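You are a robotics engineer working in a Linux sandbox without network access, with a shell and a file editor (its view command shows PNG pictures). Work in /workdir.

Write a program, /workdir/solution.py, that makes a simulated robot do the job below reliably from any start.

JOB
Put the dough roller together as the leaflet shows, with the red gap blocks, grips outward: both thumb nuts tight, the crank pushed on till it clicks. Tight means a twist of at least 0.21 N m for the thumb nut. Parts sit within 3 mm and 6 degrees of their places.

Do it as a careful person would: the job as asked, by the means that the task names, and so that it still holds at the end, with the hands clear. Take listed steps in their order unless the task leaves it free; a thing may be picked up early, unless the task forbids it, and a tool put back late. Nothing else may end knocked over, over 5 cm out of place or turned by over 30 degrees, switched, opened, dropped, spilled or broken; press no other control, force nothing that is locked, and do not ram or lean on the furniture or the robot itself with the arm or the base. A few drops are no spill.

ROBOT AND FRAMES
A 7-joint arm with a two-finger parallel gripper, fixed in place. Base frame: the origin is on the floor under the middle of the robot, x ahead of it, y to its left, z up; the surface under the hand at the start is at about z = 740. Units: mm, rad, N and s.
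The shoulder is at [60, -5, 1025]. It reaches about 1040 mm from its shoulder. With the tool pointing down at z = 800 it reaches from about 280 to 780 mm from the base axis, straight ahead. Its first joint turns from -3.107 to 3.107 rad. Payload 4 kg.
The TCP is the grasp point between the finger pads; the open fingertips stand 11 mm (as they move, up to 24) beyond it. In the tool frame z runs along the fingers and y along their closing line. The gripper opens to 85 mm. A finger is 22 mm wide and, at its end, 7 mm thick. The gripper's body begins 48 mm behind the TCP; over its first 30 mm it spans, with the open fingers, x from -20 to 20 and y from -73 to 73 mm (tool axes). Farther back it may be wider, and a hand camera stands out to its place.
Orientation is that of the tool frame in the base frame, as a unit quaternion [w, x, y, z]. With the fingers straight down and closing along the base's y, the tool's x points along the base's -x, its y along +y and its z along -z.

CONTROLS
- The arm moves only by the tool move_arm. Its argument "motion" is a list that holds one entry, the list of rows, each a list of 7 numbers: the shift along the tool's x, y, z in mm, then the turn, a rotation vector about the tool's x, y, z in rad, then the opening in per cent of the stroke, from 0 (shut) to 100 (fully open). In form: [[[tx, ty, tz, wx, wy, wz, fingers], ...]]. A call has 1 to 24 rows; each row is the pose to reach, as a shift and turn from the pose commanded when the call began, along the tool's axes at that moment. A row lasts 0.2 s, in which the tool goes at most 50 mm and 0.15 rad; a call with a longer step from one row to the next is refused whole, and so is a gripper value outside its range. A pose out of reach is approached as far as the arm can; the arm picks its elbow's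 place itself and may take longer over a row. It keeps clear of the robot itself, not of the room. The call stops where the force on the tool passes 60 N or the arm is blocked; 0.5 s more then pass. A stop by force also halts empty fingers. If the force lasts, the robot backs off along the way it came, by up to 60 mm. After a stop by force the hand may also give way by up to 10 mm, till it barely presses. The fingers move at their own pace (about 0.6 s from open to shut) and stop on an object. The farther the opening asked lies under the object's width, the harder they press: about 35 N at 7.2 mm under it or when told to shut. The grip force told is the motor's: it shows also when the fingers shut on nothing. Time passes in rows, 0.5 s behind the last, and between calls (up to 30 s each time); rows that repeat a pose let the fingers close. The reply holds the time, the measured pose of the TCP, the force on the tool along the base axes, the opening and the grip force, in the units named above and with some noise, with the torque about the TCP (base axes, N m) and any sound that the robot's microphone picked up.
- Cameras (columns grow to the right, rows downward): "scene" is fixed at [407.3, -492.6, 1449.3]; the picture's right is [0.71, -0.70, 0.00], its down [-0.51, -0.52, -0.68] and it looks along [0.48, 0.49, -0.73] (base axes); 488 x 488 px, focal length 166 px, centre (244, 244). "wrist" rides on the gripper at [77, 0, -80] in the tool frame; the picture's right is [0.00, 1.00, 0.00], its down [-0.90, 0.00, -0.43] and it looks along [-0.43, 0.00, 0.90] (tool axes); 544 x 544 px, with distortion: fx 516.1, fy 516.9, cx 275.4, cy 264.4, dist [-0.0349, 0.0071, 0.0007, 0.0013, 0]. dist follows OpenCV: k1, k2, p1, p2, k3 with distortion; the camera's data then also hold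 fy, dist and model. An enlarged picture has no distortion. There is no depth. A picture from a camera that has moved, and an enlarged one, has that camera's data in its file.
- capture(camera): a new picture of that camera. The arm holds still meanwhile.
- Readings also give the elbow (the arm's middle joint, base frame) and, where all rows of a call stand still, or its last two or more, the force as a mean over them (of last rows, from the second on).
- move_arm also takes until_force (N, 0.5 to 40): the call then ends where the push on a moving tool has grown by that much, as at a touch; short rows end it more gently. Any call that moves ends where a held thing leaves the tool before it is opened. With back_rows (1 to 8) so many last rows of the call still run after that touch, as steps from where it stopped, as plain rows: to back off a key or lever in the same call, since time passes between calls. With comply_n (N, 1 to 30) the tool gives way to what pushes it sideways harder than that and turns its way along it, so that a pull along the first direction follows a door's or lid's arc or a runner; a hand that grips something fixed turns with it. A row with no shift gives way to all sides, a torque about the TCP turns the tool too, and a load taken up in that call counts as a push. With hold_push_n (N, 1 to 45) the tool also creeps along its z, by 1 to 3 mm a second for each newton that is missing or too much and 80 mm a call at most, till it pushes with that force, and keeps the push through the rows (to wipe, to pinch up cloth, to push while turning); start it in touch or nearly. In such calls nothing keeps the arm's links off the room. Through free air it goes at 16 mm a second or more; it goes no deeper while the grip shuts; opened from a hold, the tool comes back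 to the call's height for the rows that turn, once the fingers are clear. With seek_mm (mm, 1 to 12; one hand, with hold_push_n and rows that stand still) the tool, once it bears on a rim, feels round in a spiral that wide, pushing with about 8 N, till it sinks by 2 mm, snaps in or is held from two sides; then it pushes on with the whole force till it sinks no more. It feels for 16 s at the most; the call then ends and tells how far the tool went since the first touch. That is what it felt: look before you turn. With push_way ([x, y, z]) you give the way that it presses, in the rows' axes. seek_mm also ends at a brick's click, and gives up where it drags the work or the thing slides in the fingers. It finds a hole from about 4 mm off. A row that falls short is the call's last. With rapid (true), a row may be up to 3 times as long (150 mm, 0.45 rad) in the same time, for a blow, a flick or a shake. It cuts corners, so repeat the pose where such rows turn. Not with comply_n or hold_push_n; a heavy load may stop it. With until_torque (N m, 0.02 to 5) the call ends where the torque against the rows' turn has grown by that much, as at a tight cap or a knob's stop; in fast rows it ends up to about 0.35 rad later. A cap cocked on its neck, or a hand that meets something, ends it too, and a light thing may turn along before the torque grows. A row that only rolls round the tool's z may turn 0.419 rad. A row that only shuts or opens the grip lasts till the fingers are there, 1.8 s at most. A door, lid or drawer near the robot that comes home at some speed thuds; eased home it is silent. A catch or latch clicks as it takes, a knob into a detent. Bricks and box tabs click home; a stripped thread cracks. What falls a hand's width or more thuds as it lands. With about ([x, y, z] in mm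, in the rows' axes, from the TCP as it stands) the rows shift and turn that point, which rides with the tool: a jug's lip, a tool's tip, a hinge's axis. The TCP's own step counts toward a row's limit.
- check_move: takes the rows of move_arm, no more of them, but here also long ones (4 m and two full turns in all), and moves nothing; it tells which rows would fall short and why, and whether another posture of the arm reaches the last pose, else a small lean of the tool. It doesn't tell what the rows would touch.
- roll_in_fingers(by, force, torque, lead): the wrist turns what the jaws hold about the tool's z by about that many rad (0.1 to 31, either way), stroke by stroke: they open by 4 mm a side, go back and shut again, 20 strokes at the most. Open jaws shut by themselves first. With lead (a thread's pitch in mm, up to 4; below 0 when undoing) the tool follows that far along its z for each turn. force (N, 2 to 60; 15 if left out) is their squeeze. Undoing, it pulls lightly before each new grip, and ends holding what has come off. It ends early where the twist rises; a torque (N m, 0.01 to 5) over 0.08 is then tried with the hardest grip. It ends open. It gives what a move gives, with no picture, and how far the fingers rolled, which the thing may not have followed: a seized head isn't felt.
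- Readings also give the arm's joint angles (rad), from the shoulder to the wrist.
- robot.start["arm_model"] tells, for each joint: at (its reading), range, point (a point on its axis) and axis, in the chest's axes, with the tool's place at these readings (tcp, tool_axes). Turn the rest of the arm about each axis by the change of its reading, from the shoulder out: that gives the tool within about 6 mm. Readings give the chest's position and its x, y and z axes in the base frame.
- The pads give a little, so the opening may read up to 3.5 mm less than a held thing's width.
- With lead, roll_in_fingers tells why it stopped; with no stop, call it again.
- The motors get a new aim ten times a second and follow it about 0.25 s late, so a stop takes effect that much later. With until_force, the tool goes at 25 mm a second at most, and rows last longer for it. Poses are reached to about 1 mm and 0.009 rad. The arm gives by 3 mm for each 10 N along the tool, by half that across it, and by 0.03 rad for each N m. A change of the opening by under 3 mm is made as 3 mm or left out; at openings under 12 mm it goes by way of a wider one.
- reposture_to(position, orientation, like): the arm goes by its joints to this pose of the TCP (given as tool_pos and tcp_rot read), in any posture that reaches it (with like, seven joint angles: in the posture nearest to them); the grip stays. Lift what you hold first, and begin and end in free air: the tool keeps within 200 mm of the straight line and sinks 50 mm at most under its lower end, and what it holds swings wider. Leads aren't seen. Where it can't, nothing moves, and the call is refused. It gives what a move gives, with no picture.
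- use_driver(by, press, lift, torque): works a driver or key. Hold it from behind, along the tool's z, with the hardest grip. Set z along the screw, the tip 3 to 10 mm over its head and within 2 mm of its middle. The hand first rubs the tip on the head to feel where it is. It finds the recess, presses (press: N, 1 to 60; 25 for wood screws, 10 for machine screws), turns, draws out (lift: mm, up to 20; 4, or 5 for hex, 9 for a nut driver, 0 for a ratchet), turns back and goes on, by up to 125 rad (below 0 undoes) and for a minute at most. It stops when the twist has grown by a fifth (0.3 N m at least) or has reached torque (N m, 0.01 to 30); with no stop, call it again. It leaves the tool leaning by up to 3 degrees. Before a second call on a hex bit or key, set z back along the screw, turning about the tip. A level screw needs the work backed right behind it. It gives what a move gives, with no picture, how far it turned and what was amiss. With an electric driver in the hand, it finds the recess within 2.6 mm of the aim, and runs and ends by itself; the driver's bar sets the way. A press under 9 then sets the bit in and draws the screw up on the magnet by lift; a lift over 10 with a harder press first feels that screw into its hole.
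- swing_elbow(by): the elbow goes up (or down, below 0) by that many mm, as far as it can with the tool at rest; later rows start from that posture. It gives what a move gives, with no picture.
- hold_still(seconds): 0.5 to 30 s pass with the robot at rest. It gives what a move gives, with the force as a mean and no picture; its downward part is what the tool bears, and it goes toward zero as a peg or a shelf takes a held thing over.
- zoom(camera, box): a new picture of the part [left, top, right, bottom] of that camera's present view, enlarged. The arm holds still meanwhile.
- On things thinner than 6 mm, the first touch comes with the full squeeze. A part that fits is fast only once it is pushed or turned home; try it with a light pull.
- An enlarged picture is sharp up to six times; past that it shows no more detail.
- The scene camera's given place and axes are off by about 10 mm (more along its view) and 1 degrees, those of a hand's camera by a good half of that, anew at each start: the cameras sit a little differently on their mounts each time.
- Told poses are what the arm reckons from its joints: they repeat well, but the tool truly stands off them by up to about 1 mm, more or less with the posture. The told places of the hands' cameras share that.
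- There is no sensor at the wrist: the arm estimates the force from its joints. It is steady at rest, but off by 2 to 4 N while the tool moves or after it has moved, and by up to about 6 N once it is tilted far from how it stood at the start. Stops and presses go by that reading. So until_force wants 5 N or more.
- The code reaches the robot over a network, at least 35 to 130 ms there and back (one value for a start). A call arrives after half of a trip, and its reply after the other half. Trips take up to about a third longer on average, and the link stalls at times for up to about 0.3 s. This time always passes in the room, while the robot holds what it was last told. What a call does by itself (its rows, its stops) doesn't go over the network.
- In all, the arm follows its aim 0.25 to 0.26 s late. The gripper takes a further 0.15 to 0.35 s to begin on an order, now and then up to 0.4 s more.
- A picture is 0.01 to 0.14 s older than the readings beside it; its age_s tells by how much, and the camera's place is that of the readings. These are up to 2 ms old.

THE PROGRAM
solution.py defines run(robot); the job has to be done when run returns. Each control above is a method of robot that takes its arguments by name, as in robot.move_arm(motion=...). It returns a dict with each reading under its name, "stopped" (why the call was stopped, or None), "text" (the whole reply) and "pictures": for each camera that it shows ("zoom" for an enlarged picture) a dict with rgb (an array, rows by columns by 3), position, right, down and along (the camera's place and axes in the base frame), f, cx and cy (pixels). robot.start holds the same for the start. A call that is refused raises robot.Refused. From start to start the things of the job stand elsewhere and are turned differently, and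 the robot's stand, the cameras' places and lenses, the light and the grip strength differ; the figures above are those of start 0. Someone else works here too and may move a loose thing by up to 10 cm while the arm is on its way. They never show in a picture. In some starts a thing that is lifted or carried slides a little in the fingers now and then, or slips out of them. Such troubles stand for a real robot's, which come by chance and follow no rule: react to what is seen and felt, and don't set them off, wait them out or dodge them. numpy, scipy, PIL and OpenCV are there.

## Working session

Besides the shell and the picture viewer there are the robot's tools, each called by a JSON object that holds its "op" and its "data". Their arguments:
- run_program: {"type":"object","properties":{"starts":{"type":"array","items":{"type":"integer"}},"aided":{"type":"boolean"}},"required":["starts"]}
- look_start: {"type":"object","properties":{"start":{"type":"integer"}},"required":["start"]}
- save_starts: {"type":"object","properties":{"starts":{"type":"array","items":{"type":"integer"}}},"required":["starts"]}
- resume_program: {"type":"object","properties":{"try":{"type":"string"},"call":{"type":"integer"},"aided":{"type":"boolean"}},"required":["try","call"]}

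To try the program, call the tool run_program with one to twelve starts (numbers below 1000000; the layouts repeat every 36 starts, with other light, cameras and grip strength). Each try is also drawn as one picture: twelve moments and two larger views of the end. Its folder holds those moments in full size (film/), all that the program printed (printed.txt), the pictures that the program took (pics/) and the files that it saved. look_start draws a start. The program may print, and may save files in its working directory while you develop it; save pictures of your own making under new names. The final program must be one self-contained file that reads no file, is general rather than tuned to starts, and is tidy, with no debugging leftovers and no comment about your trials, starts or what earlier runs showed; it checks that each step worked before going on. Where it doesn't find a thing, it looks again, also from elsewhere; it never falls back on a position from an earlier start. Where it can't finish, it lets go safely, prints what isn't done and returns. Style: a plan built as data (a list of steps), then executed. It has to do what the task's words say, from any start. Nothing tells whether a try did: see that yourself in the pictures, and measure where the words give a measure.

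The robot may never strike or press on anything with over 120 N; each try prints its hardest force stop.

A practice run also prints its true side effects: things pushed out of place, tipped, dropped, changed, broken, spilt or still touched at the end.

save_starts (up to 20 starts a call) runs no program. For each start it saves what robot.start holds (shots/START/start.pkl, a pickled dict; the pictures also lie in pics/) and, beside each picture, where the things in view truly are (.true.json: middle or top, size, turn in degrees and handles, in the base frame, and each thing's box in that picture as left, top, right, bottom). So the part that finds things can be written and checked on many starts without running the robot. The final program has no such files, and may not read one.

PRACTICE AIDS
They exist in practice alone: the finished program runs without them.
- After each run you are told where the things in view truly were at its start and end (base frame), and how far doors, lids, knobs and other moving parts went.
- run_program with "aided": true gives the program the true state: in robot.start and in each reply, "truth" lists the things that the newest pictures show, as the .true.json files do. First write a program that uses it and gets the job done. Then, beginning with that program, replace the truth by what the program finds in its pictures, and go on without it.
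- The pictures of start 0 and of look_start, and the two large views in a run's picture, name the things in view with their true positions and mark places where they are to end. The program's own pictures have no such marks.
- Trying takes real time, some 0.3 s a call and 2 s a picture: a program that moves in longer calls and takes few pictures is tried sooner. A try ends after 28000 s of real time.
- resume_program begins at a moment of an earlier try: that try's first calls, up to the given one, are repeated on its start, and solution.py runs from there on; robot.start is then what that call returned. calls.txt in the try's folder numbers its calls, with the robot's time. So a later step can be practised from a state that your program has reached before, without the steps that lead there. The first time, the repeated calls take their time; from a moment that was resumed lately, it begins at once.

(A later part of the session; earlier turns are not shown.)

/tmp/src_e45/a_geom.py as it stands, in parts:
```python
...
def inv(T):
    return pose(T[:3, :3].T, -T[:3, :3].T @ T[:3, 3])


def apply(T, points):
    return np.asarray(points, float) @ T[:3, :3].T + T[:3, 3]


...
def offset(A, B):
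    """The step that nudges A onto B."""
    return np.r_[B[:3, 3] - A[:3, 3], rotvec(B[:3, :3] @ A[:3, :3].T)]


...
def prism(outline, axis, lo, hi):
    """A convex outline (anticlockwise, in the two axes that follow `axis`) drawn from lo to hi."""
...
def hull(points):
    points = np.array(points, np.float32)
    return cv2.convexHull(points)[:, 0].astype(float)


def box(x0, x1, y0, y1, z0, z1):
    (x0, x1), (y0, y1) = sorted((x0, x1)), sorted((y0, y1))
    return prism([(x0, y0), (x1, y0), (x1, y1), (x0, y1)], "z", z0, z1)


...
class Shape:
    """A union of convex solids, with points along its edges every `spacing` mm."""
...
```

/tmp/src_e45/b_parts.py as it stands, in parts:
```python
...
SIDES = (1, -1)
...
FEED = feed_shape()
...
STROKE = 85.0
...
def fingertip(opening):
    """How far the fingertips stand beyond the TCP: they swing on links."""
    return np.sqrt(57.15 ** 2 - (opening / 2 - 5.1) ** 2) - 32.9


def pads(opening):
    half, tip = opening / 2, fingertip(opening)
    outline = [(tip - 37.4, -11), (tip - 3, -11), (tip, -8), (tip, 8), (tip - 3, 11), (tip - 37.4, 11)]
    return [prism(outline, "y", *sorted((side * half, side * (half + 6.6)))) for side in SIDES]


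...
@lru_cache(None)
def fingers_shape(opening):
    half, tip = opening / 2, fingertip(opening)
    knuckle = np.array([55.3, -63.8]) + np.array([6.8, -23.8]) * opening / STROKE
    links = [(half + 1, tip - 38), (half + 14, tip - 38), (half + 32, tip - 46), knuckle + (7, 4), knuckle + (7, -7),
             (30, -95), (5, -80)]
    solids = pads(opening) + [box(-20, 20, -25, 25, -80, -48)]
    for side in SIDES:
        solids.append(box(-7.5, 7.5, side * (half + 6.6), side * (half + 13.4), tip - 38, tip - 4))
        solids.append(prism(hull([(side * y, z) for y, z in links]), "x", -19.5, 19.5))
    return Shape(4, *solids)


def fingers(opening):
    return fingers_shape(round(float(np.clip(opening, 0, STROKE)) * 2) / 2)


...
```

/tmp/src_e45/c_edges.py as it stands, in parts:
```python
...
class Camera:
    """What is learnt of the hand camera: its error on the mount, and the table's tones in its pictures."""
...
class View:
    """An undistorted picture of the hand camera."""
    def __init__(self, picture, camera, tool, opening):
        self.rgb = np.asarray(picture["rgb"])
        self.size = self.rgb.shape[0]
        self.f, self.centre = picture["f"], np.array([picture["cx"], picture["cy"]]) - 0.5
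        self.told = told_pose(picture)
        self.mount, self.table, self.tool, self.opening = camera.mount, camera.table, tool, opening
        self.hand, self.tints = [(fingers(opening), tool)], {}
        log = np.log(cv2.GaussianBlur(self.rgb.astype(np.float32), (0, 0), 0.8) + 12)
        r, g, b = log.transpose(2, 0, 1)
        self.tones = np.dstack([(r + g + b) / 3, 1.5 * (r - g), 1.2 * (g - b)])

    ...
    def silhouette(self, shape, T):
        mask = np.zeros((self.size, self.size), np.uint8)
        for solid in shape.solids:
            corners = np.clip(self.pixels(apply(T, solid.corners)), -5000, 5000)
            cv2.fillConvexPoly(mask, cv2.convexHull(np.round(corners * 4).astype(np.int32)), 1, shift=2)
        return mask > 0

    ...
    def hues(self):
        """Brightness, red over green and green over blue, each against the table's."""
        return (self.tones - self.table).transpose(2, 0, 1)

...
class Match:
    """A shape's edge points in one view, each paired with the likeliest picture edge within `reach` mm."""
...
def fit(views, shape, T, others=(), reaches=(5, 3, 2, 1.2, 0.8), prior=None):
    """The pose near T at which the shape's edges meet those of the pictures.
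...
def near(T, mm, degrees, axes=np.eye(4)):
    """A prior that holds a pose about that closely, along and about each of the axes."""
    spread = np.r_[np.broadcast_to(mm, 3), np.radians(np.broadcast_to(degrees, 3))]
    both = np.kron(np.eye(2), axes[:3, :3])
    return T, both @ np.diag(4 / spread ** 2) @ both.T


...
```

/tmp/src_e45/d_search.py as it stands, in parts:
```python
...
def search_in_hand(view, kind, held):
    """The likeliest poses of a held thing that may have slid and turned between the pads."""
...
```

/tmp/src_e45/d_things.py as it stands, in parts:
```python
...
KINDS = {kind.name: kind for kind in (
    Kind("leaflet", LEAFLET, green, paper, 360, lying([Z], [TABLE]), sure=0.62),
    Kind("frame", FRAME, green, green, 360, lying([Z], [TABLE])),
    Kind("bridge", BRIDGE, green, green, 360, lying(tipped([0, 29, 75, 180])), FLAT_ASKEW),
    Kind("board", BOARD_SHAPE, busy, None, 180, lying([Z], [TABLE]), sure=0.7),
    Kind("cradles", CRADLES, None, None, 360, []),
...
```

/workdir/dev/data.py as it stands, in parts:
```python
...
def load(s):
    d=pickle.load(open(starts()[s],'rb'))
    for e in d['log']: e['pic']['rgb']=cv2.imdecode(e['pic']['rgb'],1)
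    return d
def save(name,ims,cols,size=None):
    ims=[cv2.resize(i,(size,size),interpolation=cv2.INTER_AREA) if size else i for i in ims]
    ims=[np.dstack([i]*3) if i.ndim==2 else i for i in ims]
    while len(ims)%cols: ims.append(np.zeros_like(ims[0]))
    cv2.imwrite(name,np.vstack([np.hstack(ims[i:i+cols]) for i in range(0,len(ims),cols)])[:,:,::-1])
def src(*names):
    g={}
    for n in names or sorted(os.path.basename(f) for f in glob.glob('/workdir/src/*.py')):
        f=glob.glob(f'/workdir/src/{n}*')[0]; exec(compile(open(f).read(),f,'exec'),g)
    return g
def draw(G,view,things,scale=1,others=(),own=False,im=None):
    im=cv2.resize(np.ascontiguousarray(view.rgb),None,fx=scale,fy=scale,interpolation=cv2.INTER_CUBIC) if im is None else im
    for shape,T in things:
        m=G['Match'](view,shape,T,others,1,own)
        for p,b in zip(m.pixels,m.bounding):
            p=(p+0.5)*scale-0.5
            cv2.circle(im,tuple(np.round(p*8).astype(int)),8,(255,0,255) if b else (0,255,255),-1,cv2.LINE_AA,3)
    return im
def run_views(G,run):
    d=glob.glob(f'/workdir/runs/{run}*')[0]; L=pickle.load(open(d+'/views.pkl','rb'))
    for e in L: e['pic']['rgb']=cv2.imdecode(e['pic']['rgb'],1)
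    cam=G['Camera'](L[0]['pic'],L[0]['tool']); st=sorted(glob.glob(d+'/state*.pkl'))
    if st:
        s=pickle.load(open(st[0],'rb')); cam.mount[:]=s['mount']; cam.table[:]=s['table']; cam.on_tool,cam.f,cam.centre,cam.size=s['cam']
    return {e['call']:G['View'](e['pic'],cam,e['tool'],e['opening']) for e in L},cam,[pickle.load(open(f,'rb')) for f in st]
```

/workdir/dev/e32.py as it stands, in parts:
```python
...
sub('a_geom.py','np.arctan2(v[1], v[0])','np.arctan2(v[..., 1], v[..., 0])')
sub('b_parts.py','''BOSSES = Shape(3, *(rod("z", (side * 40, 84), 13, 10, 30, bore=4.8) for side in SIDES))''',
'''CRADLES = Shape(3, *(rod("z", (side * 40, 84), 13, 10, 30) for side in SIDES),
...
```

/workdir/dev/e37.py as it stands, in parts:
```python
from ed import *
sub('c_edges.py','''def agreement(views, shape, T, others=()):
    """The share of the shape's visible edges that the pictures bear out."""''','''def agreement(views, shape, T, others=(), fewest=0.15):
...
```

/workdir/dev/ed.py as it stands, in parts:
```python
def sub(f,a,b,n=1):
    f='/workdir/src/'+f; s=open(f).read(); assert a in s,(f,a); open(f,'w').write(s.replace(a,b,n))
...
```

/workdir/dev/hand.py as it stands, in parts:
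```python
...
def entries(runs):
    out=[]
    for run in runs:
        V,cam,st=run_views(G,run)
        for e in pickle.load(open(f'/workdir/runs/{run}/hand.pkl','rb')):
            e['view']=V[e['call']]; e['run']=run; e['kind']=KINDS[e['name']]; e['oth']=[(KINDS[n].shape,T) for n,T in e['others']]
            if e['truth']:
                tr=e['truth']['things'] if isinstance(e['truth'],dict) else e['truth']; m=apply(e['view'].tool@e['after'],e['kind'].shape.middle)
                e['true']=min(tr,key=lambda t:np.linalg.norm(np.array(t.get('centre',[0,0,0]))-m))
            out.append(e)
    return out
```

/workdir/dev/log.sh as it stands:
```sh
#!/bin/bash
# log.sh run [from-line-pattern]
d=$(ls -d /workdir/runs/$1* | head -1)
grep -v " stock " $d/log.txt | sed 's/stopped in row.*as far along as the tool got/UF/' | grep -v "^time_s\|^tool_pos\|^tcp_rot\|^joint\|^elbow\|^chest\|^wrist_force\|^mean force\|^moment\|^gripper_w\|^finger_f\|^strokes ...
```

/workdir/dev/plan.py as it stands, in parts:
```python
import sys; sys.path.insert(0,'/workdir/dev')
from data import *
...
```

```bash
cd /workdir && for d in runs/02[3-8]_* runs/03*; do [ -f $d/log.txt ] || continue; W=220 dev/log.sh $(basename $d) | awk -v n=$(basename $d) '/ plan /{p=$5" "$6} /SLID/ && p!="feed table" {print n, p, $1, $6, substr($0,index($0," or "))}' ; done | cut -c1-130; cat dev/data.py
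```

```text
023_start89 red block 87 0.74  or 0.83 SLID [-3.1 0.3 1.2 | -0.3 -4.9 0.2]
023_start89 red block 136 0.70  or 0.79 SLID [-0.1 0.2 2.3 | 0.7 2.8 -0.1]
023_start89 thumb nut 236 0.60  or 0.80 SLID [-2.2 -0.1 4.5 | -0.2 -2.9 0.0]
023_start90 red block 143 0.66  or 0.78 SLID [2.7 0.0 -0.2 | 0.0 4.5 0.0]
023_start97 red block 88 0.79  or 0.92 SLID [-1.5 0.1 3.1 | 0.0 -0.1 -0.1]
023_start97 wooden roller 217 0.70  or 0.87 SLID [-1.3 0.3 -0.4 | 0.0 0.3 -0.0]
024_start89 red block 87 0.66  or 0.84 SLID [-4.3 0.1 4.2 | -0.5 -9.1 0.1]
024_start91 wooden roller 155 0.43  or 0.85 SLID [9.0 -0.1 11.9 | 0.0 -0.8 -0.2]
024_start91 wooden roller 160 0.59  or 0.87 SLID [-11.1 0.3 1.0 | -0.0 -6.2 0.1]
024_start91 thumb nut 231 0.67  or 0.75 SLID [-1.4 -0.2 3.1 | -0.3 -0.2 -0.0]
024_start92 thumb nut 224 0.70  or 0.79 SLID [-2.2 0.2 1.7 | 0.3 -2.5 -0.0]
028_start103 red block 157 0.65  or 0.83 SLID [0.0 0.0 -2.8 | 0.1 0.3 -0.0]
028_start106 red block 197 0.62  or 0.75 SLID [-9.1 0.0 1.0 | 0.1 -24.0 -0.0]
028_start106 red block 202 0.60  or 0.77 SLID [6.2 -0.0 3.9 | -0.1 24.1 -0.0]
028_start106 red block 211 0.45  or 0.68 SLID [-0.8 -0.0 -2.2 | -0.2 -5.5 0.0]
028_start106 thumb nut 376 0.60  or 0.80 SLID [-1.7 -0.1 3.1 | -0.2 0.4 0.0]
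028_start107 red block 113 0.81  or 0.89 SLID [-1.8 0.0 -0.7 | -0.5 3.4 0.3]
028_start107 thumb nut 398 0.62  or 0.73 SLID [-1.2 -0.1 -1.1 | -0.2 -6.1 -0.0]
028_start107 crank site 501 0.47  or 0.57 SLID [-3.5 0.2 5.7 | 0.2 5.4 0.5]
028_start107 crank site 506 0.60  or 0.68 SLID [0.7 0.0 -5.2 | 0.1 -6.7 0.1]
028_start111 red block 124 0.56  or 0.69 SLID [9.0 -0.0 -6.9 | -0.1 11.9 -0.0]
028_start114 steel roller 55 0.51  or 0.69 SLID [-3.1 -0.1 7.7 | -0.0 1.0 -0.3]
028_start115 steel roller 54 0.38  or 0.84 SLID [-3.7 -0.2 3.9 | -0.0 -0.1 -0.3]
028_start115 thumb nut 384 0.58  or 0.81 SLID [3.0 -0.0 -4.1 | -0.1 0.2 -0.0]
028_start120 thumb nut 286 0.64  or 0.82 SLID [1.1 0.1 1.1 | 0.1 5.1 0.0]
028_start123 red block 123 0.67  or 0.84 SLID [-2.8 0.2 -1.2 | 0.6 -5.4 -0.0]
028_start123 thumb nut 265 0.56  or 0.69 SLID [-7.3 0.1 1.0 | 0.2 -17.9 0.0]
028_start133 red block 88 0.81  or 0.90 SLID [-2.3 0.2 2.3 | 0.6 -1.4 0.0]
030_start103 red block 259 0.74  or 0.82 SLID [-0.0 -0.1 -0.8 | -0.2 1.5 0.1]
030_start108 red block 134 0.76  or 0.89 SLID [-3.1 0.3 0.5 | -0.2 3.0 -0.1]
030_start114 red block 173 0.71  or 0.79 SLID [0.2 -0.0 -0.3 | 0.0 3.7 -0.0]
030_start131 red block 252 0.76  or 0.86 SLID [-2.1 -0.1 0.8 | 0.0 2.7 -0.0]
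031_start166 red block 134 0.80  or 0.91 SLID [-2.5 -0.8 0.8 | -0.6 7.2 0.4]
031_start171 red block 231 0.72  or 0.91 SLID [-3.7 -0.1 0.5 | -0.3 -11.5 -0.1]
031_start172 red block 122 0.20  or 0.81 SLID [4.3 -0.1 6.1 | -0.4 12.3 0.1]
031_start176 thumb nut 424 0.74  or 0.82 SLID [-0.9 0.1 -0.2 | 0.0 -3.3 -0.0]
031_start177 red block 130 0.82  or 0.92 SLID [-1.5 0.1 2.3 | 0.2 -3.5 -0.0]
031_start179 red block 132 0.75  or 0.84 SLID [-2.6 0.3 0.1 | -0.1 5.1 -0.1]
import pickle,glob,sys,os
os.environ['OMP_NUM_THREADS']='1'
import numpy as np, cv2
def starts():
    out={}
    for f in sorted(glob.glob('/workdir/runs/01[1-3]_start*/data.pkl')): out[int(f.split('start')[1].split('/')[0])]=f
    return out
def load(s):
    d=pickle.load(open(starts()[s],'rb'))
    for e in d['log']: e['pic']['rgb']=cv2.imdecode(e['pic']['rgb'],1)
    return d
def save(name,ims,cols,size=None):
    ims=[cv2.resize(i,(size,size),interpolation=cv2.INTER_AREA) if size else i for i in ims]
    ims=[np.dstack([i]*3) if i.ndim==2 else i for i in ims]
    while len(ims)%cols: ims.append(np.zeros_like(ims[0]))
    cv2.imwrite(name,np.vstack([np.hstack(ims[i:i+cols]) for i in range(0,len(ims),cols)])[:,:,::-1])
def src(*names):
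    g={}
    for n in names or sorted(os.path.basename(f) for f in glob.glob('/workdir/src/*.py')):
        f=glob.glob(f'/workdir/src/{n}*')[0]; exec(compile(open(f).read(),f,'exec'),g)
    return g
def draw(G,view,things,scale=1,others=(),own=False,im=None):
    im=cv2.resize(np.ascontiguousarray(view.rgb),None,fx=scale,fy=scale,interpolation=cv2.INTER_CUBIC) if im is None else im
    for shape,T in things:
        m=G['Match'](view,shape,T,others,1,own)
        for p,b in zip(m.pixels,m.bounding):
            p=(p+0.5)*scale-0.5
            cv2.circle(im,tuple(np.round(p*8).astype(int)),8,(255,0,255) if b else (0,255,255),-1,cv2.LINE_AA,3)
    return im
def run_views(G,run):
    d=glob.glob(f'/workdir/runs/{run}*')[0]; L=pickle.load(open(d+'/views.pkl','rb'))
    for e in L: e['pic']['rgb']=cv2.imdecode(e['pic']['rgb'],1)
    cam=G['Camera'](L[0]['pic'],L[0]['tool']); st=sorted(glob.glob(d+'/state*.pkl'))
    if st:
        s=pickle.load(open(st[0],'rb')); cam.mount[:]=s['mount']; cam.table[:]=s['table']; cam.on_tool,cam.f,cam.centre,cam.size=s['cam']
    return {e['call']:G['View'](e['pic'],cam,e['tool'],e['opening']) for e in L},cam,[pickle.load(open(f,'rb')) for f in st]
```

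```bash
cd /workdir && cat > dev/t60.py <<'E'
# collects all in-hand views into one file
import sys; sys.path.insert(0,'/workdir/dev')
from data import *
out=[]
for d in sorted(glob.glob('/workdir/runs/02[3-8]_*')+glob.glob('/workdir/runs/03*')):
    if not os.path.exists(d+'/hand.pkl') or not glob.glob(d+'/state*.pkl'): continue
    H=pickle.load(open(d+'/hand.pkl','rb')); L={e['call']:e for e in pickle.load(open(d+'/views.pkl','rb'))}
    s=pickle.load(open(sorted(glob.glob(d+'/state*.pkl'))[0],'rb'))
    for h in H:
        prev=max(c for c in L if c<h['call'])
        out.append(dict(run=os.path.basename(d).replace('_start','/'),**{k:h[k] for k in('call','name','before','after','others')},view=L[h['call']],mount=s['mount'],table=s['table'],cam=s['cam']))
pickle.dump([e for e in out if e['name']=='feed table'],open('/workdir/dev/hand_feed.pkl','wb'))
pickle.dump([e for e in out if e['name']!='feed table'],open('/workdir/dev/hand_rest.pkl','wb'))
print(len(out),sum(e['name']=='feed table' for e in out))
E
python dev/t60.py; ls -la dev/hand_*.pkl; cat > dev/hv.py <<'E'
import sys; sys.path.insert(0,'/workdir/dev')
from data import *
G=src(); globals().update(G)
def view_of(e):
    v=e['view']; pic={**v['pic'],'rgb':cv2.imdecode(v['pic']['rgb'],1)}
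    cam=Camera(pic,v['tool']); cam.mount[:]=e['mount']; cam.table[:]=e['table']
    return View(pic,cam,v['tool'],v['opening'])
def others_of(e): return [(KINDS[n].shape,T) for n,T in e['others']]
def cases(f='feed'): return pickle.load(open(f'/workdir/dev/hand_{f}.pkl','rb'))
E
cat > dev/t61.py <<'E'
from hv import *
C=cases(); want=sys.argv[2:]
ims=[]
for e in C:
    if f"{e['run']}:{e['call']}" in want:
        v=view_of(e); im=draw(G,v,[(FEED,v.tool@e['before'])],1,own=True)
        cv2.putText(im,f"{e['run']}:{e['call']}",(3,14),0,0.5,(255,0,255),1); ims.append(im)
save(sys.argv[1],ims,3,520)
E
cd dev && python t61.py /tmp/m1.png 024/99:385 028/120:357 030/110:672 031/158:408 031/174:431 031/174:619 031/174:854 031/176:485 031/171:546
```

```text
671 100
-rw-r--r-- 1 agent agent  34840285 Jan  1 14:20 dev/hand_feed.pkl
-rw-r--r-- 1 agent agent 212159578 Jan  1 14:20 dev/hand_rest.pkl
```

View /tmp/m1.png

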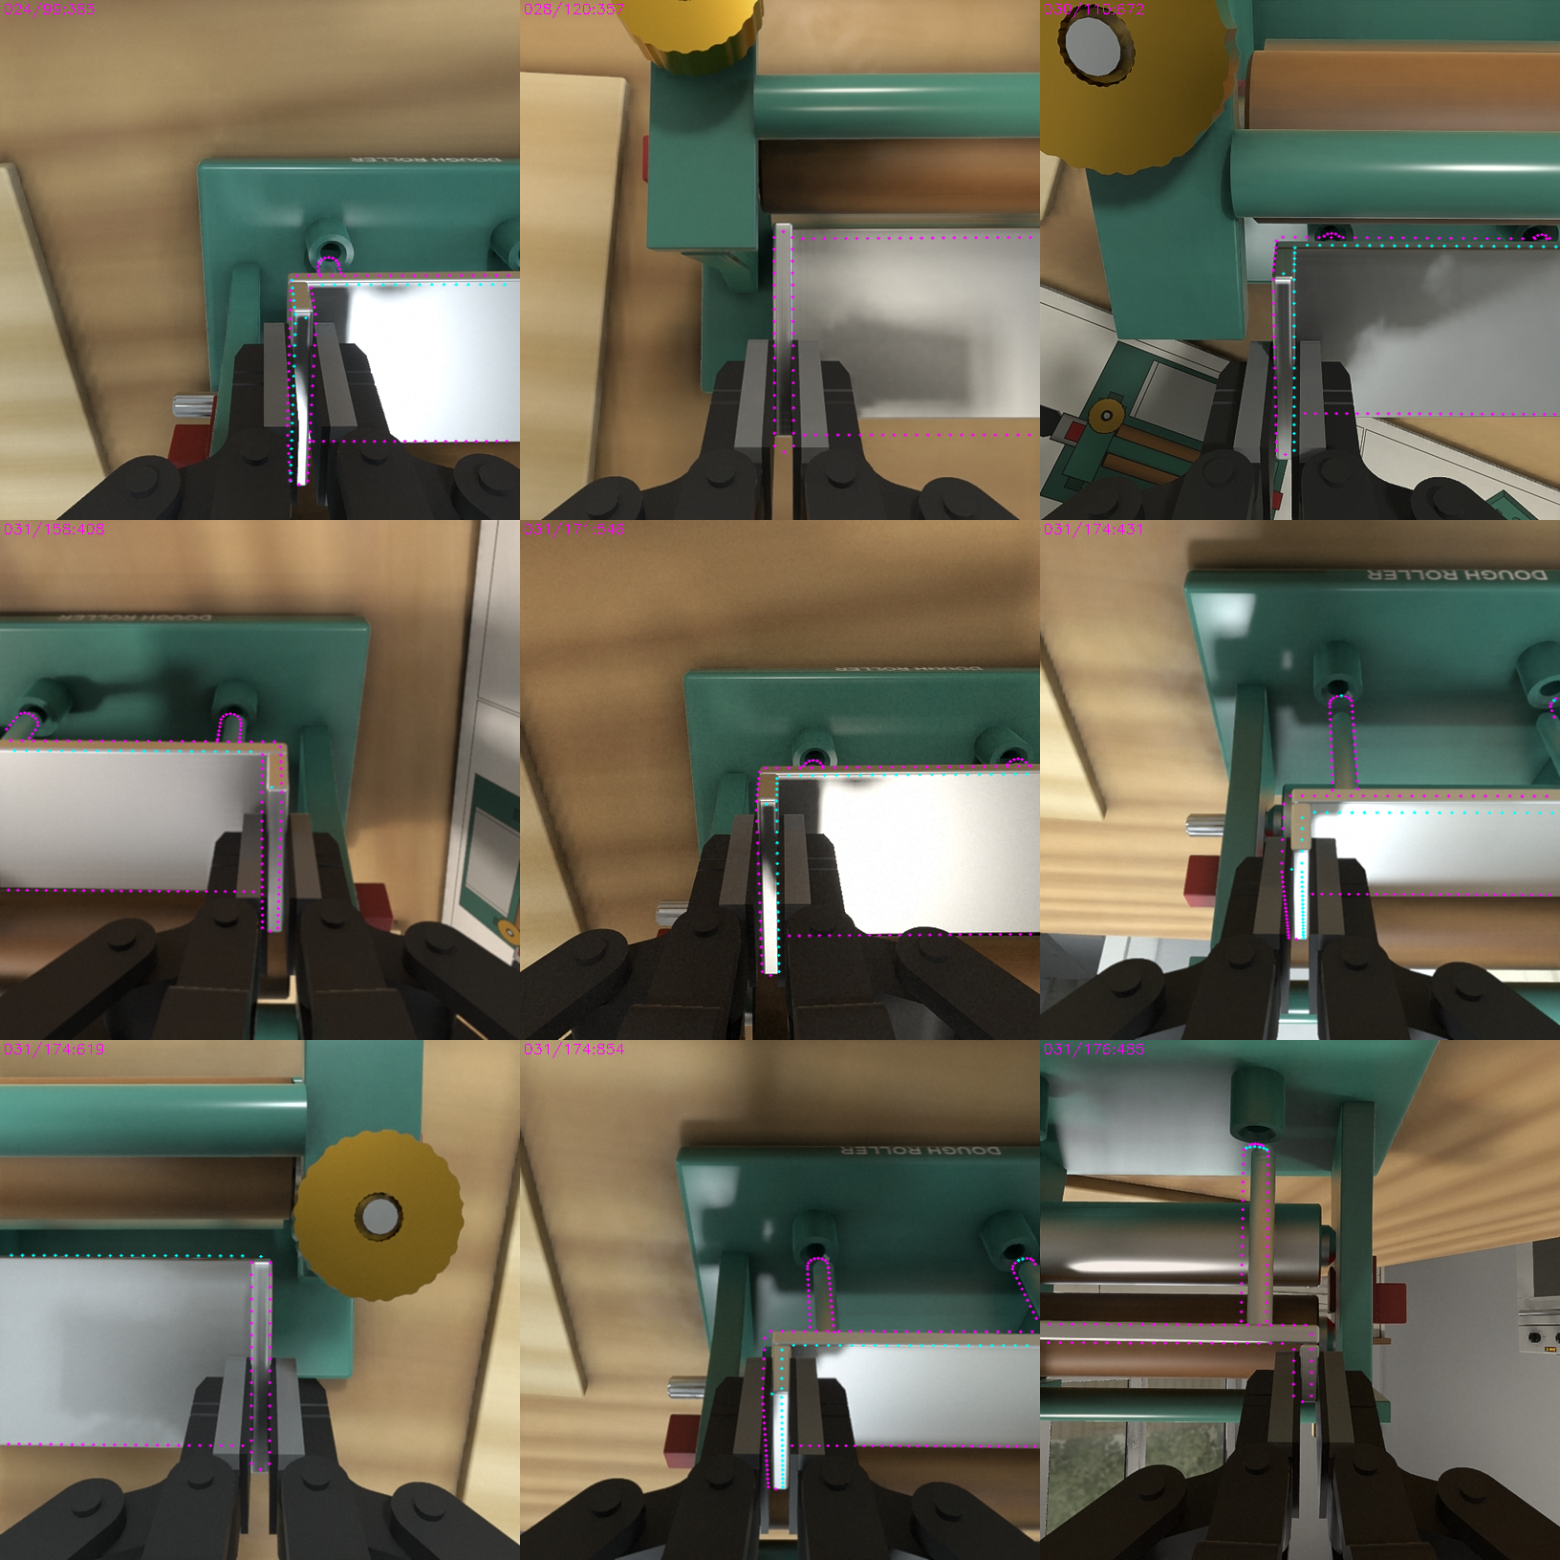

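```bash
cd /workdir/dev && cat > t62.py <<'E'
from hv import *
C=cases(); ims=[]
R=cases('rest')
sel=[e for e in C if f"{e['run']}:{e['call']}" in('031/158:408','031/171:546','028/120:357')]+[next(e for e in R if e['name']==n and e['run']=='031/158') for n in('wooden roller','red block','thumb nut')]
for e in sel:
    v=view_of(e); im=np.ascontiguousarray(v.rgb).copy()
    m=v.silhouette(*v.hand[0]).astype(np.uint8); cs,_=cv2.findContours(m,cv2.RETR_LIST,cv2.CHAIN_APPROX_NONE); cv2.drawContours(im,cs,-1,(255,0,255),1)
    light=v.hues()[0]; d=(light<-0.75)&(m>0); im[d]=im[d]//2+np.array([0,0,100],np.uint8); ims.append(im)
save('/tmp/m1.png',ims,3,520)
E
python t62.py
```

```text
(no output)
```

View /tmp/m1.png

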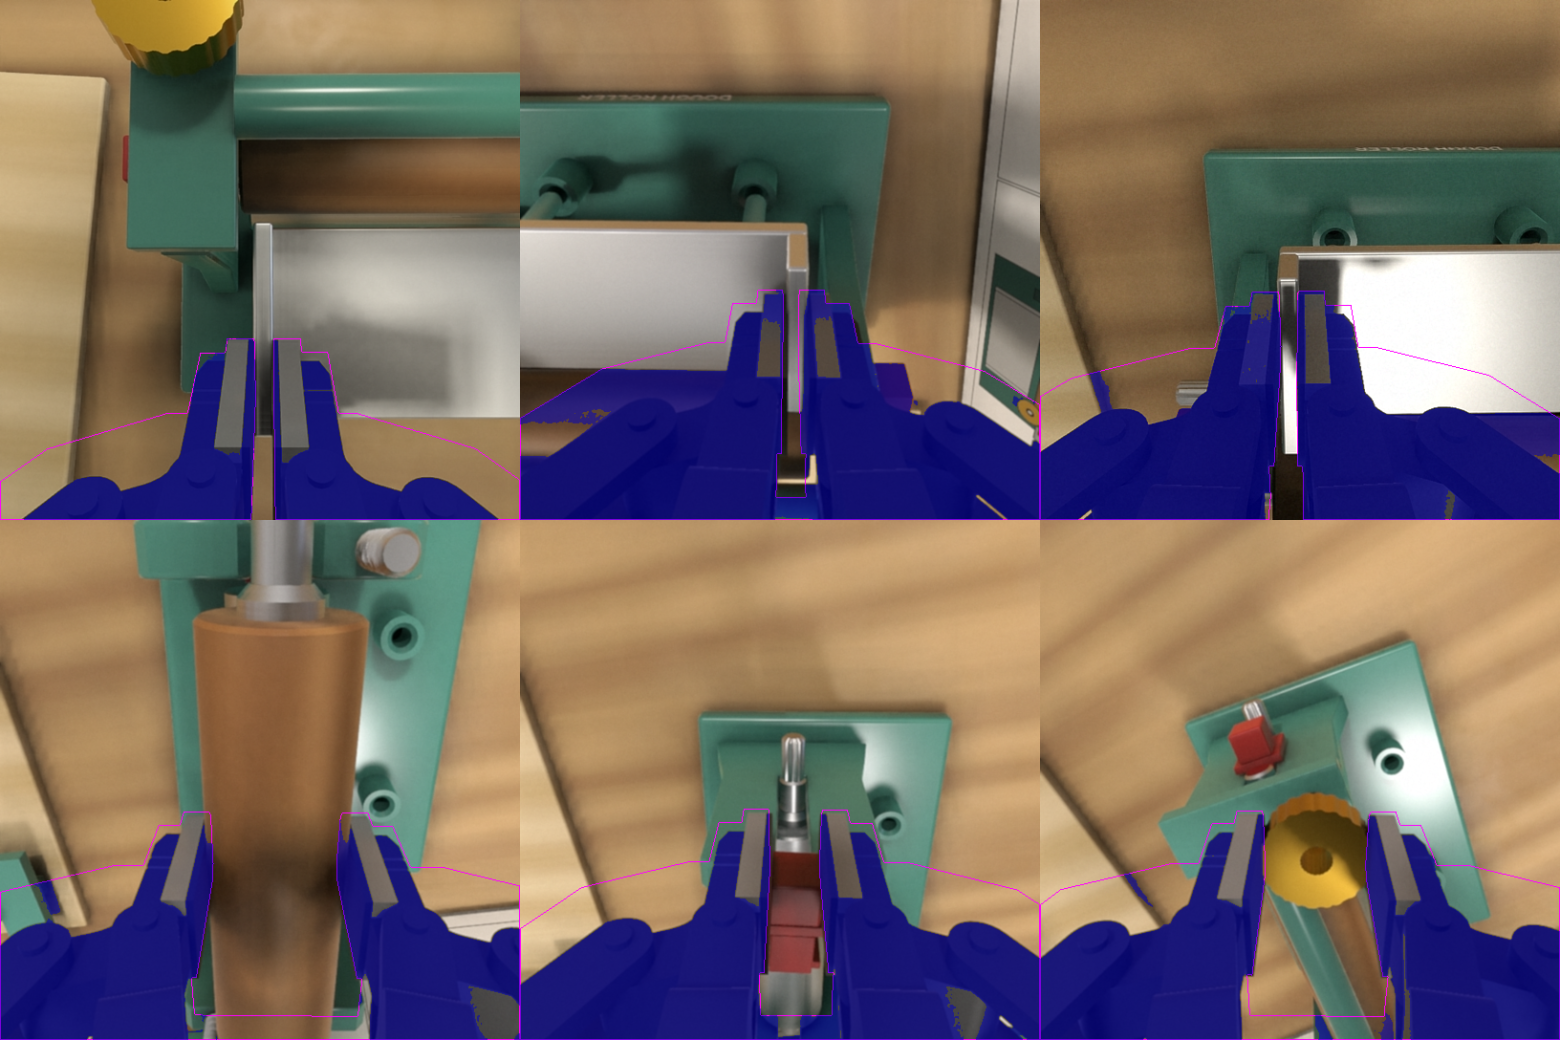

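```bash
cd /workdir/dev && cat > t63.py <<'E'
from hv import *
def slim(opening,w):
    half, tip = opening / 2, fingertip(opening)
    knuckle = np.array([55.3, -63.8]) + np.array([6.8, -23.8]) * opening / STROKE
    links = [(half + 1, tip - 38), (half + 14, tip - 38), (half + 32, tip - 46), knuckle + (7, 4), knuckle + (7, -7), (30, -95), (5, -80)]
    solids = pads(opening) + [box(-20, 20, -25, 25, -80, -48)]
    for side in SIDES:
        solids.append(box(-7.5, 7.5, side * (half + 6.6), side * (half + 13.4), tip - 38, tip - 4))
        solids.append(prism(hull([(side * y, z) for y, z in links]), "x", -w, w))
    return Shape(4, *solids)
if __name__=='__main__':
  C=cases(); ims=[]
  R=cases('rest')
  sel=[e for e in C if f"{e['run']}:{e['call']}" in('031/158:408','031/171:546','028/120:357')]+[next(e for e in R if e['name']==n and e['run']=='031/158') for n in('wooden roller','red block')]
  V=[view_of(e) for e in sel]+[list(run_views(G,'031_start158')[0].values())[8]]
  for v in V:
    im=np.ascontiguousarray(v.rgb).copy()
    for w,c in((8,(255,0,255)),(13,(0,255,255))):
        m=v.silhouette(slim(v.opening,w),v.tool).astype(np.uint8); cs,_=cv2.findContours(m,cv2.RETR_LIST,cv2.CHAIN_APPROX_NONE); cv2.drawContours(im,cs,-1,c,1)
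    ims.append(im)
  save('/tmp/m1.png',ims,3,400)
E
python t63.py
```

```text
(no output)
```

View /tmp/m1.png

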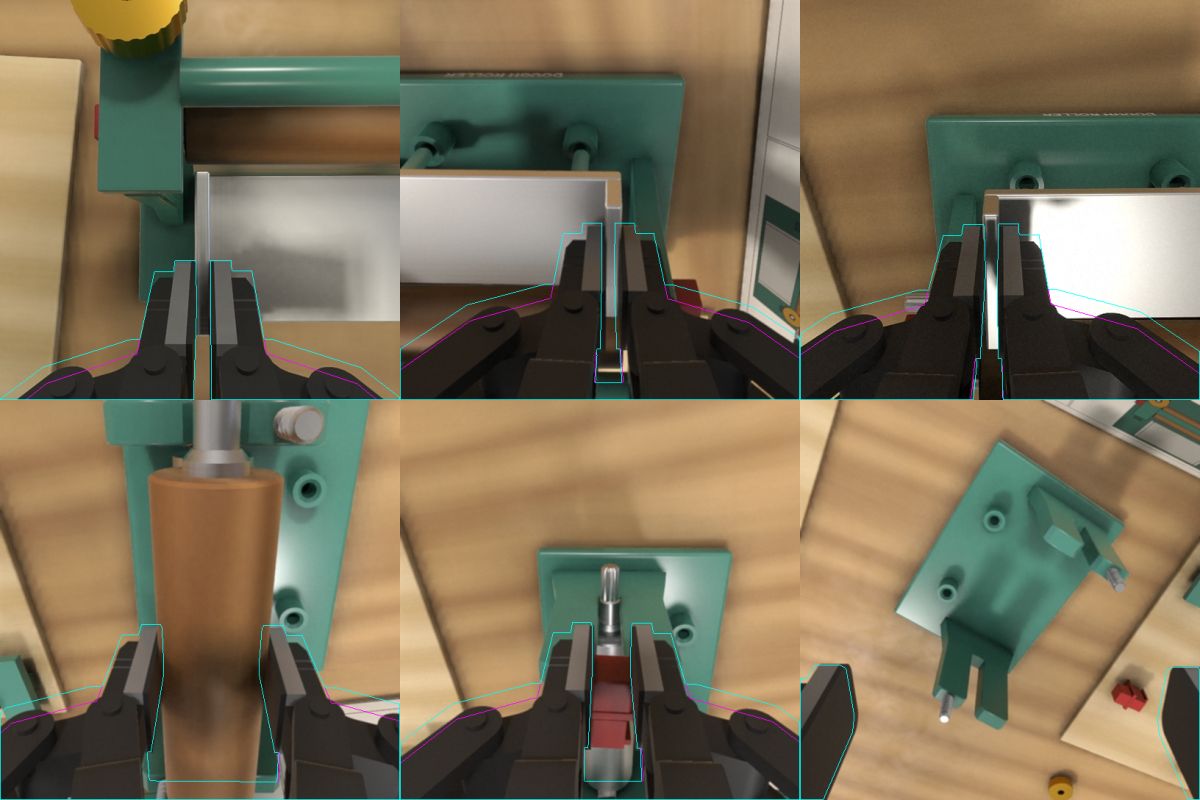

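```bash
cd /workdir/dev && python - <<'E'
from ed import *
sub('b_parts.py','''def fingers_shape(opening):
''','''def fingers_shape(opening, links_width):
''')
sub('b_parts.py','"x", -19.5, 19.5))','"x", -links_width / 2, links_width / 2))')
sub('b_parts.py','''def fingers(opening):
    return fingers_shape(round(float(np.clip(opening, 0, STROKE)) * 2) / 2)''','''def fingers(opening, links_width=39):
    """The gripper, with all its links as wide as the inner ones; only the narrow outer ones show in pictures."""
    return fingers_shape(round(float(np.clip(opening, 0, STROKE)) * 2) / 2, links_width)''')
sub('c_edges.py','[(fingers(opening), tool)], {}','[(fingers(opening, 16), tool)], {}')
E
cat > t64.py <<'E'
from hv import *
import time
C=cases(); last=None; ims=[]
def tip(e,held):
    s=np.sign(inv(e['before'])[0,3]); p=(s*40,0,0)
    return (apply(inv(e['before'])@held,p)-p)
def hits(v,shape,T,others):
    m=Match(v,shape,T,others,1.2); w=np.where(m.bounding,1,0.35)
    return (w*m.strength*np.exp(-0.5*(m.miss/max(0.45*m.scale,0.9))**2)).sum(), w.sum()
prev=None
for e in C:
    first=prev is None or prev['run']!=e['run'] or np.abs(prev['after']-e['before']).max()>1e-6; prev=e
    if not first: continue
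    v=view_of(e); o=others_of(e); tool=v.tool
    T=tool@e['before']; K=fit([v],FEED,T,o,(3,2,1.2,0.8,0.6),near(T,(1,1,1),(3,1,2),tool))
    al=[fit([v],FEED,U,o,(2.5,1.5,1,0.6),near(U,(3,1,3),(3,6,2),tool)) for U in search_in_hand(v,KINDS['feed table'],e['before'])]
    h=[hits(v,FEED,U,o) for U in al]; k=int(np.argmax([a-0.35*b for a,b in h])); hk=hits(v,FEED,K,o)
    f=lambda U:' '.join(f'{x:5.1f}' for x in tip(e,inv(tool)@U))
    print(f"{e['run']:8s}{e['call']:4d} w{v.opening:3.0f} kept {hk[0]:3.0f}/{hk[1]:3.0f} {f(K)} | alt {h[k][0]:3.0f}/{h[k][1]:3.0f} {f(al[k])} {np.degrees(offset(e['before'],inv(tool)@al[k])[4]):5.1f} | gain {h[k][0]-0.35*h[k][1]-hk[0]+0.35*hk[1]:.0f}")
E
python t64.py
```

```text
023/116  319 w  5 kept  80/104  -0.0   0.4   0.5 | alt  80/104  -0.1   0.0   0.6  -0.4 | gain -0
023/116  346 w  5 kept  72/ 86   0.2   0.1   0.1 | alt  73/ 84   0.2  -0.3   0.0  -0.4 | gain 2
023/130  403 w  5 kept  52/ 59   0.1  -0.0  -0.4 | alt  54/ 66   0.0  23.7 -12.8 -14.9 | gain -0
023/90   431 w  5 kept  28/ 62  -0.0   0.4  -0.1 | alt  34/ 71   0.1 -12.3  -4.1 -11.9 | gain 3
023/93   296 w  5 kept  68/ 79   0.0  -0.1   0.2 | alt  71/ 79   0.0  -1.3  -0.3   0.6 | gain 3
023/95   370 w  5 kept  46/ 68  -0.0   0.5  -0.4 | alt  51/ 67  -0.0 -19.0 -14.0   9.0 | gain 5
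023/95   397 w  5 kept  51/ 55   0.0   0.1  -0.2 | alt  51/ 55   0.0   0.1  -0.4  -0.0 | gain 0
023/96   340 w  5 kept  42/ 89  -0.1   0.5  -0.3 | alt  75/ 90   0.1   2.4  -2.4   1.8 | gain 33
023/97   383 w  5 kept  49/ 59  -0.0  -0.1   0.2 | alt  52/ 59  -0.0  14.4  -7.4  -9.4 | gain 3
024/100  298 w  5 kept  68/101   0.1   0.1  -0.0 | alt  82/ 99   0.3  -0.6   0.4  -1.1 | gain 15
024/101  629 w  5 kept  71/ 91   0.2   0.4  -0.6 | alt  74/ 90   0.2   0.7  -0.5  -0.4 | gain 3
024/102  296 w  5 kept  41/ 52  -0.0  -0.1  -0.1 | alt  51/ 54   0.0   8.3   1.0  -8.8 | gain 9
024/130  401 w  5 kept  39/ 58   0.0  -0.0  -0.3 | alt  55/ 68  -0.0   7.2  -4.4  -3.1 | gain 12
024/89   393 w  5 kept  44/ 92   0.2   0.3   0.1 | alt  79/ 95   0.1   6.0  -0.1  -2.7 | gain 34
024/91   331 w  5 kept  54/ 63   0.1  -0.5  -0.1 | alt  56/ 64   0.1 -11.4  -6.1   6.3 | gain 2
024/92   364 w  5 kept  79/119   0.2  -0.2   0.1 | alt  84/117   0.2  -5.3   1.1   0.3 | gain 6
024/92   402 w  5 kept  37/120   0.3  -0.3  -0.5 | alt  91/121   0.5  -8.6  -0.2  -1.7 | gain 53
024/92   456 w  5 kept  67/ 86   0.1   0.0  -0.1 | alt  72/ 84   0.0   0.8  -0.2  -0.8 | gain 6
024/93   322 w  5 kept  55/ 76   0.0  -0.2   0.4 | alt  68/ 77  -0.0  -5.5  -2.3   3.1 | gain 12
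024/98   827 w  5 kept  70/ 90   0.2   0.3  -0.1 | alt  67/ 90   0.1   2.7  -4.3   2.0 | gain -3
024/99   385 w  5 kept  35/ 61   0.1  -0.3  -0.7 | alt  46/ 63   0.0   1.9  -1.3  -0.1 | gain 10
028/103  338 w  5 kept  41/ 59   0.0  -0.0  -0.1 | alt  53/ 64   0.0   5.6  -0.6  -5.4 | gain 10
028/105  309 w  5 kept  86/106   0.4   0.0   0.5 | alt  88/106   0.1   1.6   1.1   0.8 | gain 2
028/106  415 w  5 kept  57/ 72   0.1  -0.0  -0.6 | alt  60/ 75   0.1   1.6   0.6   0.6 | gain 2
028/107  467 w  5 kept  44/ 51   0.0  -0.2   0.2 | alt  48/ 60  -0.0 -20.3   7.5 -20.9 | gain 1
028/111  408 w  5 kept  95/115   0.0  -0.3   0.2 | alt  97/115   0.0  -0.5   0.3  -0.3 | gain 2
028/114  549 w  5 kept  35/ 45   0.0  -0.3  -0.1 | alt  40/ 45   0.0   2.7  -2.7   3.1 | gain 5
028/115  469 w  5 kept  31/ 46   0.0   0.1  -0.0 | alt  43/ 47   0.0  -0.1  -2.8   0.0 | gain 12
028/120  329 w  5 kept  27/ 75   0.1  -0.9  -0.3 | alt  62/ 83   0.0   1.0  -2.7   0.8 | gain 33
028/120  357 w  5 kept  12/ 50   0.0  -0.1  -0.2 | alt  57/ 67   0.0 -16.0   3.3  11.7 | gain 40
028/120  415 w  5 kept  66/ 98  -0.2  -0.5   0.2 | alt  69/100  -0.0  -8.4 -19.6   9.4 | gain 2
028/121  326 w  5 kept  34/ 51   0.0  -0.4  -0.0 | alt  52/ 57   0.0 -21.4   1.4 -21.1 | gain 16
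028/123  337 w  5 kept  68/ 79  -0.0   0.0   0.1 | alt  72/ 76  -0.0   0.7  -0.0  -0.5 | gain 4
028/133  381 w  5 kept  37/ 54   0.0   0.1  -0.1 | alt  49/ 54   0.0  23.8 -14.1 -15.2 | gain 12
028/98   327 w  5 kept  43/ 50  -0.0  -0.2  -0.1 | alt  52/ 59  -0.0  -3.6   1.5   3.1 | gain 6
030/103  536 w  5 kept  34/ 53  -0.0   0.4   0.1 | alt  51/ 60   0.0   0.2  -2.1  -0.2 | gain 14
030/108  452 w  5 kept  69/ 83   0.2  -0.1   0.1 | alt  74/ 83   0.1   0.4   0.3  -0.6 | gain 5
030/109  397 w  5 kept  99/114  -0.0  -0.0  -0.4 | alt  99/114   0.1  -0.2  -0.5  -0.3 | gain -1
030/109  446 w  5 kept  55/ 63   0.0   0.2  -0.3 | alt  55/ 62   0.0  -0.6  -0.9  -0.8 | gain 0
030/110  672 w  5 kept  62/ 81   0.0   0.6   0.2 | alt  71/ 84   0.0  -5.4   5.0   3.3 | gain 8
030/110  777 w  8 kept  37/ 75  -0.0  -0.6   0.7 | alt  76/ 88  -0.1   0.1   6.3   0.4 | gain 34
030/110  818 w  8 kept  54/ 72   0.1   0.4  -0.3 | alt  65/ 71   0.2   0.8  -1.0   0.0 | gain 11
030/110  883 w  5 kept  43/ 49  -0.0  -0.4   0.2 | alt  47/ 56  -0.0   8.9   4.3   9.4 | gain 1
030/112  634 w  5 kept  48/ 54   0.0  -0.1  -0.1 | alt  50/ 55   0.0  20.0 -10.7 -12.1 | gain 2
030/113  434 w  5 kept  61/ 74  -0.0  -0.1   0.0 | alt  63/ 70   0.0  -1.1  -0.1  -0.9 | gain 4
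030/114  490 w  5 kept  64/ 71  -0.0   0.0   0.1 | alt  61/ 69  -0.0  29.0 -14.2 -18.4 | gain -2
030/117  464 w  5 kept  35/ 63  -0.0  -0.4  -0.4 | alt  38/ 64   0.0   1.4  -1.7   0.1 | gain 3
030/117  497 w  5 kept  48/ 60  -0.0  -0.2  -0.1 | alt  62/ 73   0.0  16.7   5.8 -17.8 | gain 10
030/118  473 w  5 kept  92/111   0.2  -0.1   0.2 | alt  96/110   0.1   2.7   0.6   0.5 | gain 5
030/119  392 w  5 kept  55/ 71   0.1  -0.2  -0.4 | alt  58/ 69   0.1  -0.7  -0.3  -0.5 | gain 3
030/137  458 w  5 kept  53/ 74  -0.0  -0.4   0.4 | alt  64/ 69  -0.0  -4.4  -1.4  -2.2 | gain 12
031/131  650 w  5 kept  50/ 60   0.0   0.3  -0.1 | alt  53/ 59   0.0 -11.6   8.9   8.9 | gain 3
031/152  428 w  5 kept  81/105   0.2   0.5   0.5 | alt  84/105   0.0  -0.9   1.7   0.4 | gain 3
031/152  462 w  5 kept  70/ 85  -0.1   0.2   0.5 | alt  67/ 85   0.1   2.9   1.6   0.2 | gain -3
031/158  408 w  5 kept  61/100   0.1  -0.5  -0.8 | alt  60/ 79   0.1  -8.9  -6.4  -3.8 | gain 6
031/160  477 w  5 kept  55/ 67  -0.0   0.3   0.3 | alt  62/ 73   0.0  19.3 -13.0  -9.3 | gain 5
031/166  480 w  5 kept  56/ 63   0.1   0.4  -0.2 | alt  62/ 70   0.1  -3.2   2.4   2.2 | gain 4
031/171  546 w  5 kept  52/ 63   0.0  -0.3  -0.1 | alt  48/ 56   0.1  19.1 -13.0  -9.5 | gain -2
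031/172  396 w  5 kept  55/111   0.2  -0.3  -0.5 | alt  76/112  -0.1 -13.1   1.6   0.4 | gain 20
031/174  431 w  5 kept  58/ 94   0.0   0.5   0.7 | alt  73/107  -0.0  12.9  -4.1  -5.7 | gain 11
031/174  479 w  5 kept  82/123  -0.1   0.2  -0.0 | alt  97/128  -0.1   1.0   0.2  -0.8 | gain 13
031/174  582 w  5 kept  81/111  -0.1   0.2   0.3 | alt  85/112  -0.1   1.8   0.6  -0.2 | gain 3
031/174  619 w  5 kept  32/ 41   0.0  -0.3   0.2 | alt  56/ 69   0.0   8.8   5.1   8.8 | gain 15
031/174  770 w  8 kept  71/ 88  -0.0  -0.2   0.1 | alt  74/ 91   0.0   0.9   2.5  -2.7 | gain 2
031/174  809 w  8 kept  44/ 74   0.2   0.3  -0.1 | alt  47/ 78   0.3  -2.0   2.5  -0.8 | gain 2
031/174  854 w  5 kept  59/102  -0.1  -0.0   0.0 | alt  60/ 96  -0.1 -13.5   7.3   3.4 | gain 3
031/174  942 w  5 kept  36/ 75  -0.0   0.4  -0.1 | alt  63/ 75   0.0   5.8   0.7  -5.5 | gain 27
031/175  472 w  5 kept  43/ 51  -0.0   0.7   0.2 | alt  53/ 59   0.0  10.5   0.1  -9.2 | gain 7
031/176  485 w  5 kept  40/ 96   0.2  -0.5  -0.7 | alt  83/130   0.1 -32.6  10.2 -17.5 | gain 31
031/176  543 w  5 kept  42/101   0.1  -0.2  -0.6 | alt  62/113  -0.1 -23.1  -2.9  -2.6 | gain 16
031/176  604 w  8 kept  32/ 93   0.3   0.6   0.6 | alt  66/ 95   0.0  -1.0   1.5  -0.6 | gain 34
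031/176  644 w  5 kept  48/ 55   0.0  -0.4  -0.3 | alt  60/ 64   0.0  -6.9  -0.3  -6.3 | gain 9
031/177  555 w  5 kept  81/111   0.6   0.0   0.3 | alt  86/116   0.4   8.4  -1.2  -4.7 | gain 4
031/179  545 w  5 kept  50/ 61   0.0  -0.5   0.0 | alt  57/ 68   0.0   5.6   2.9   5.9 | gain 5
```

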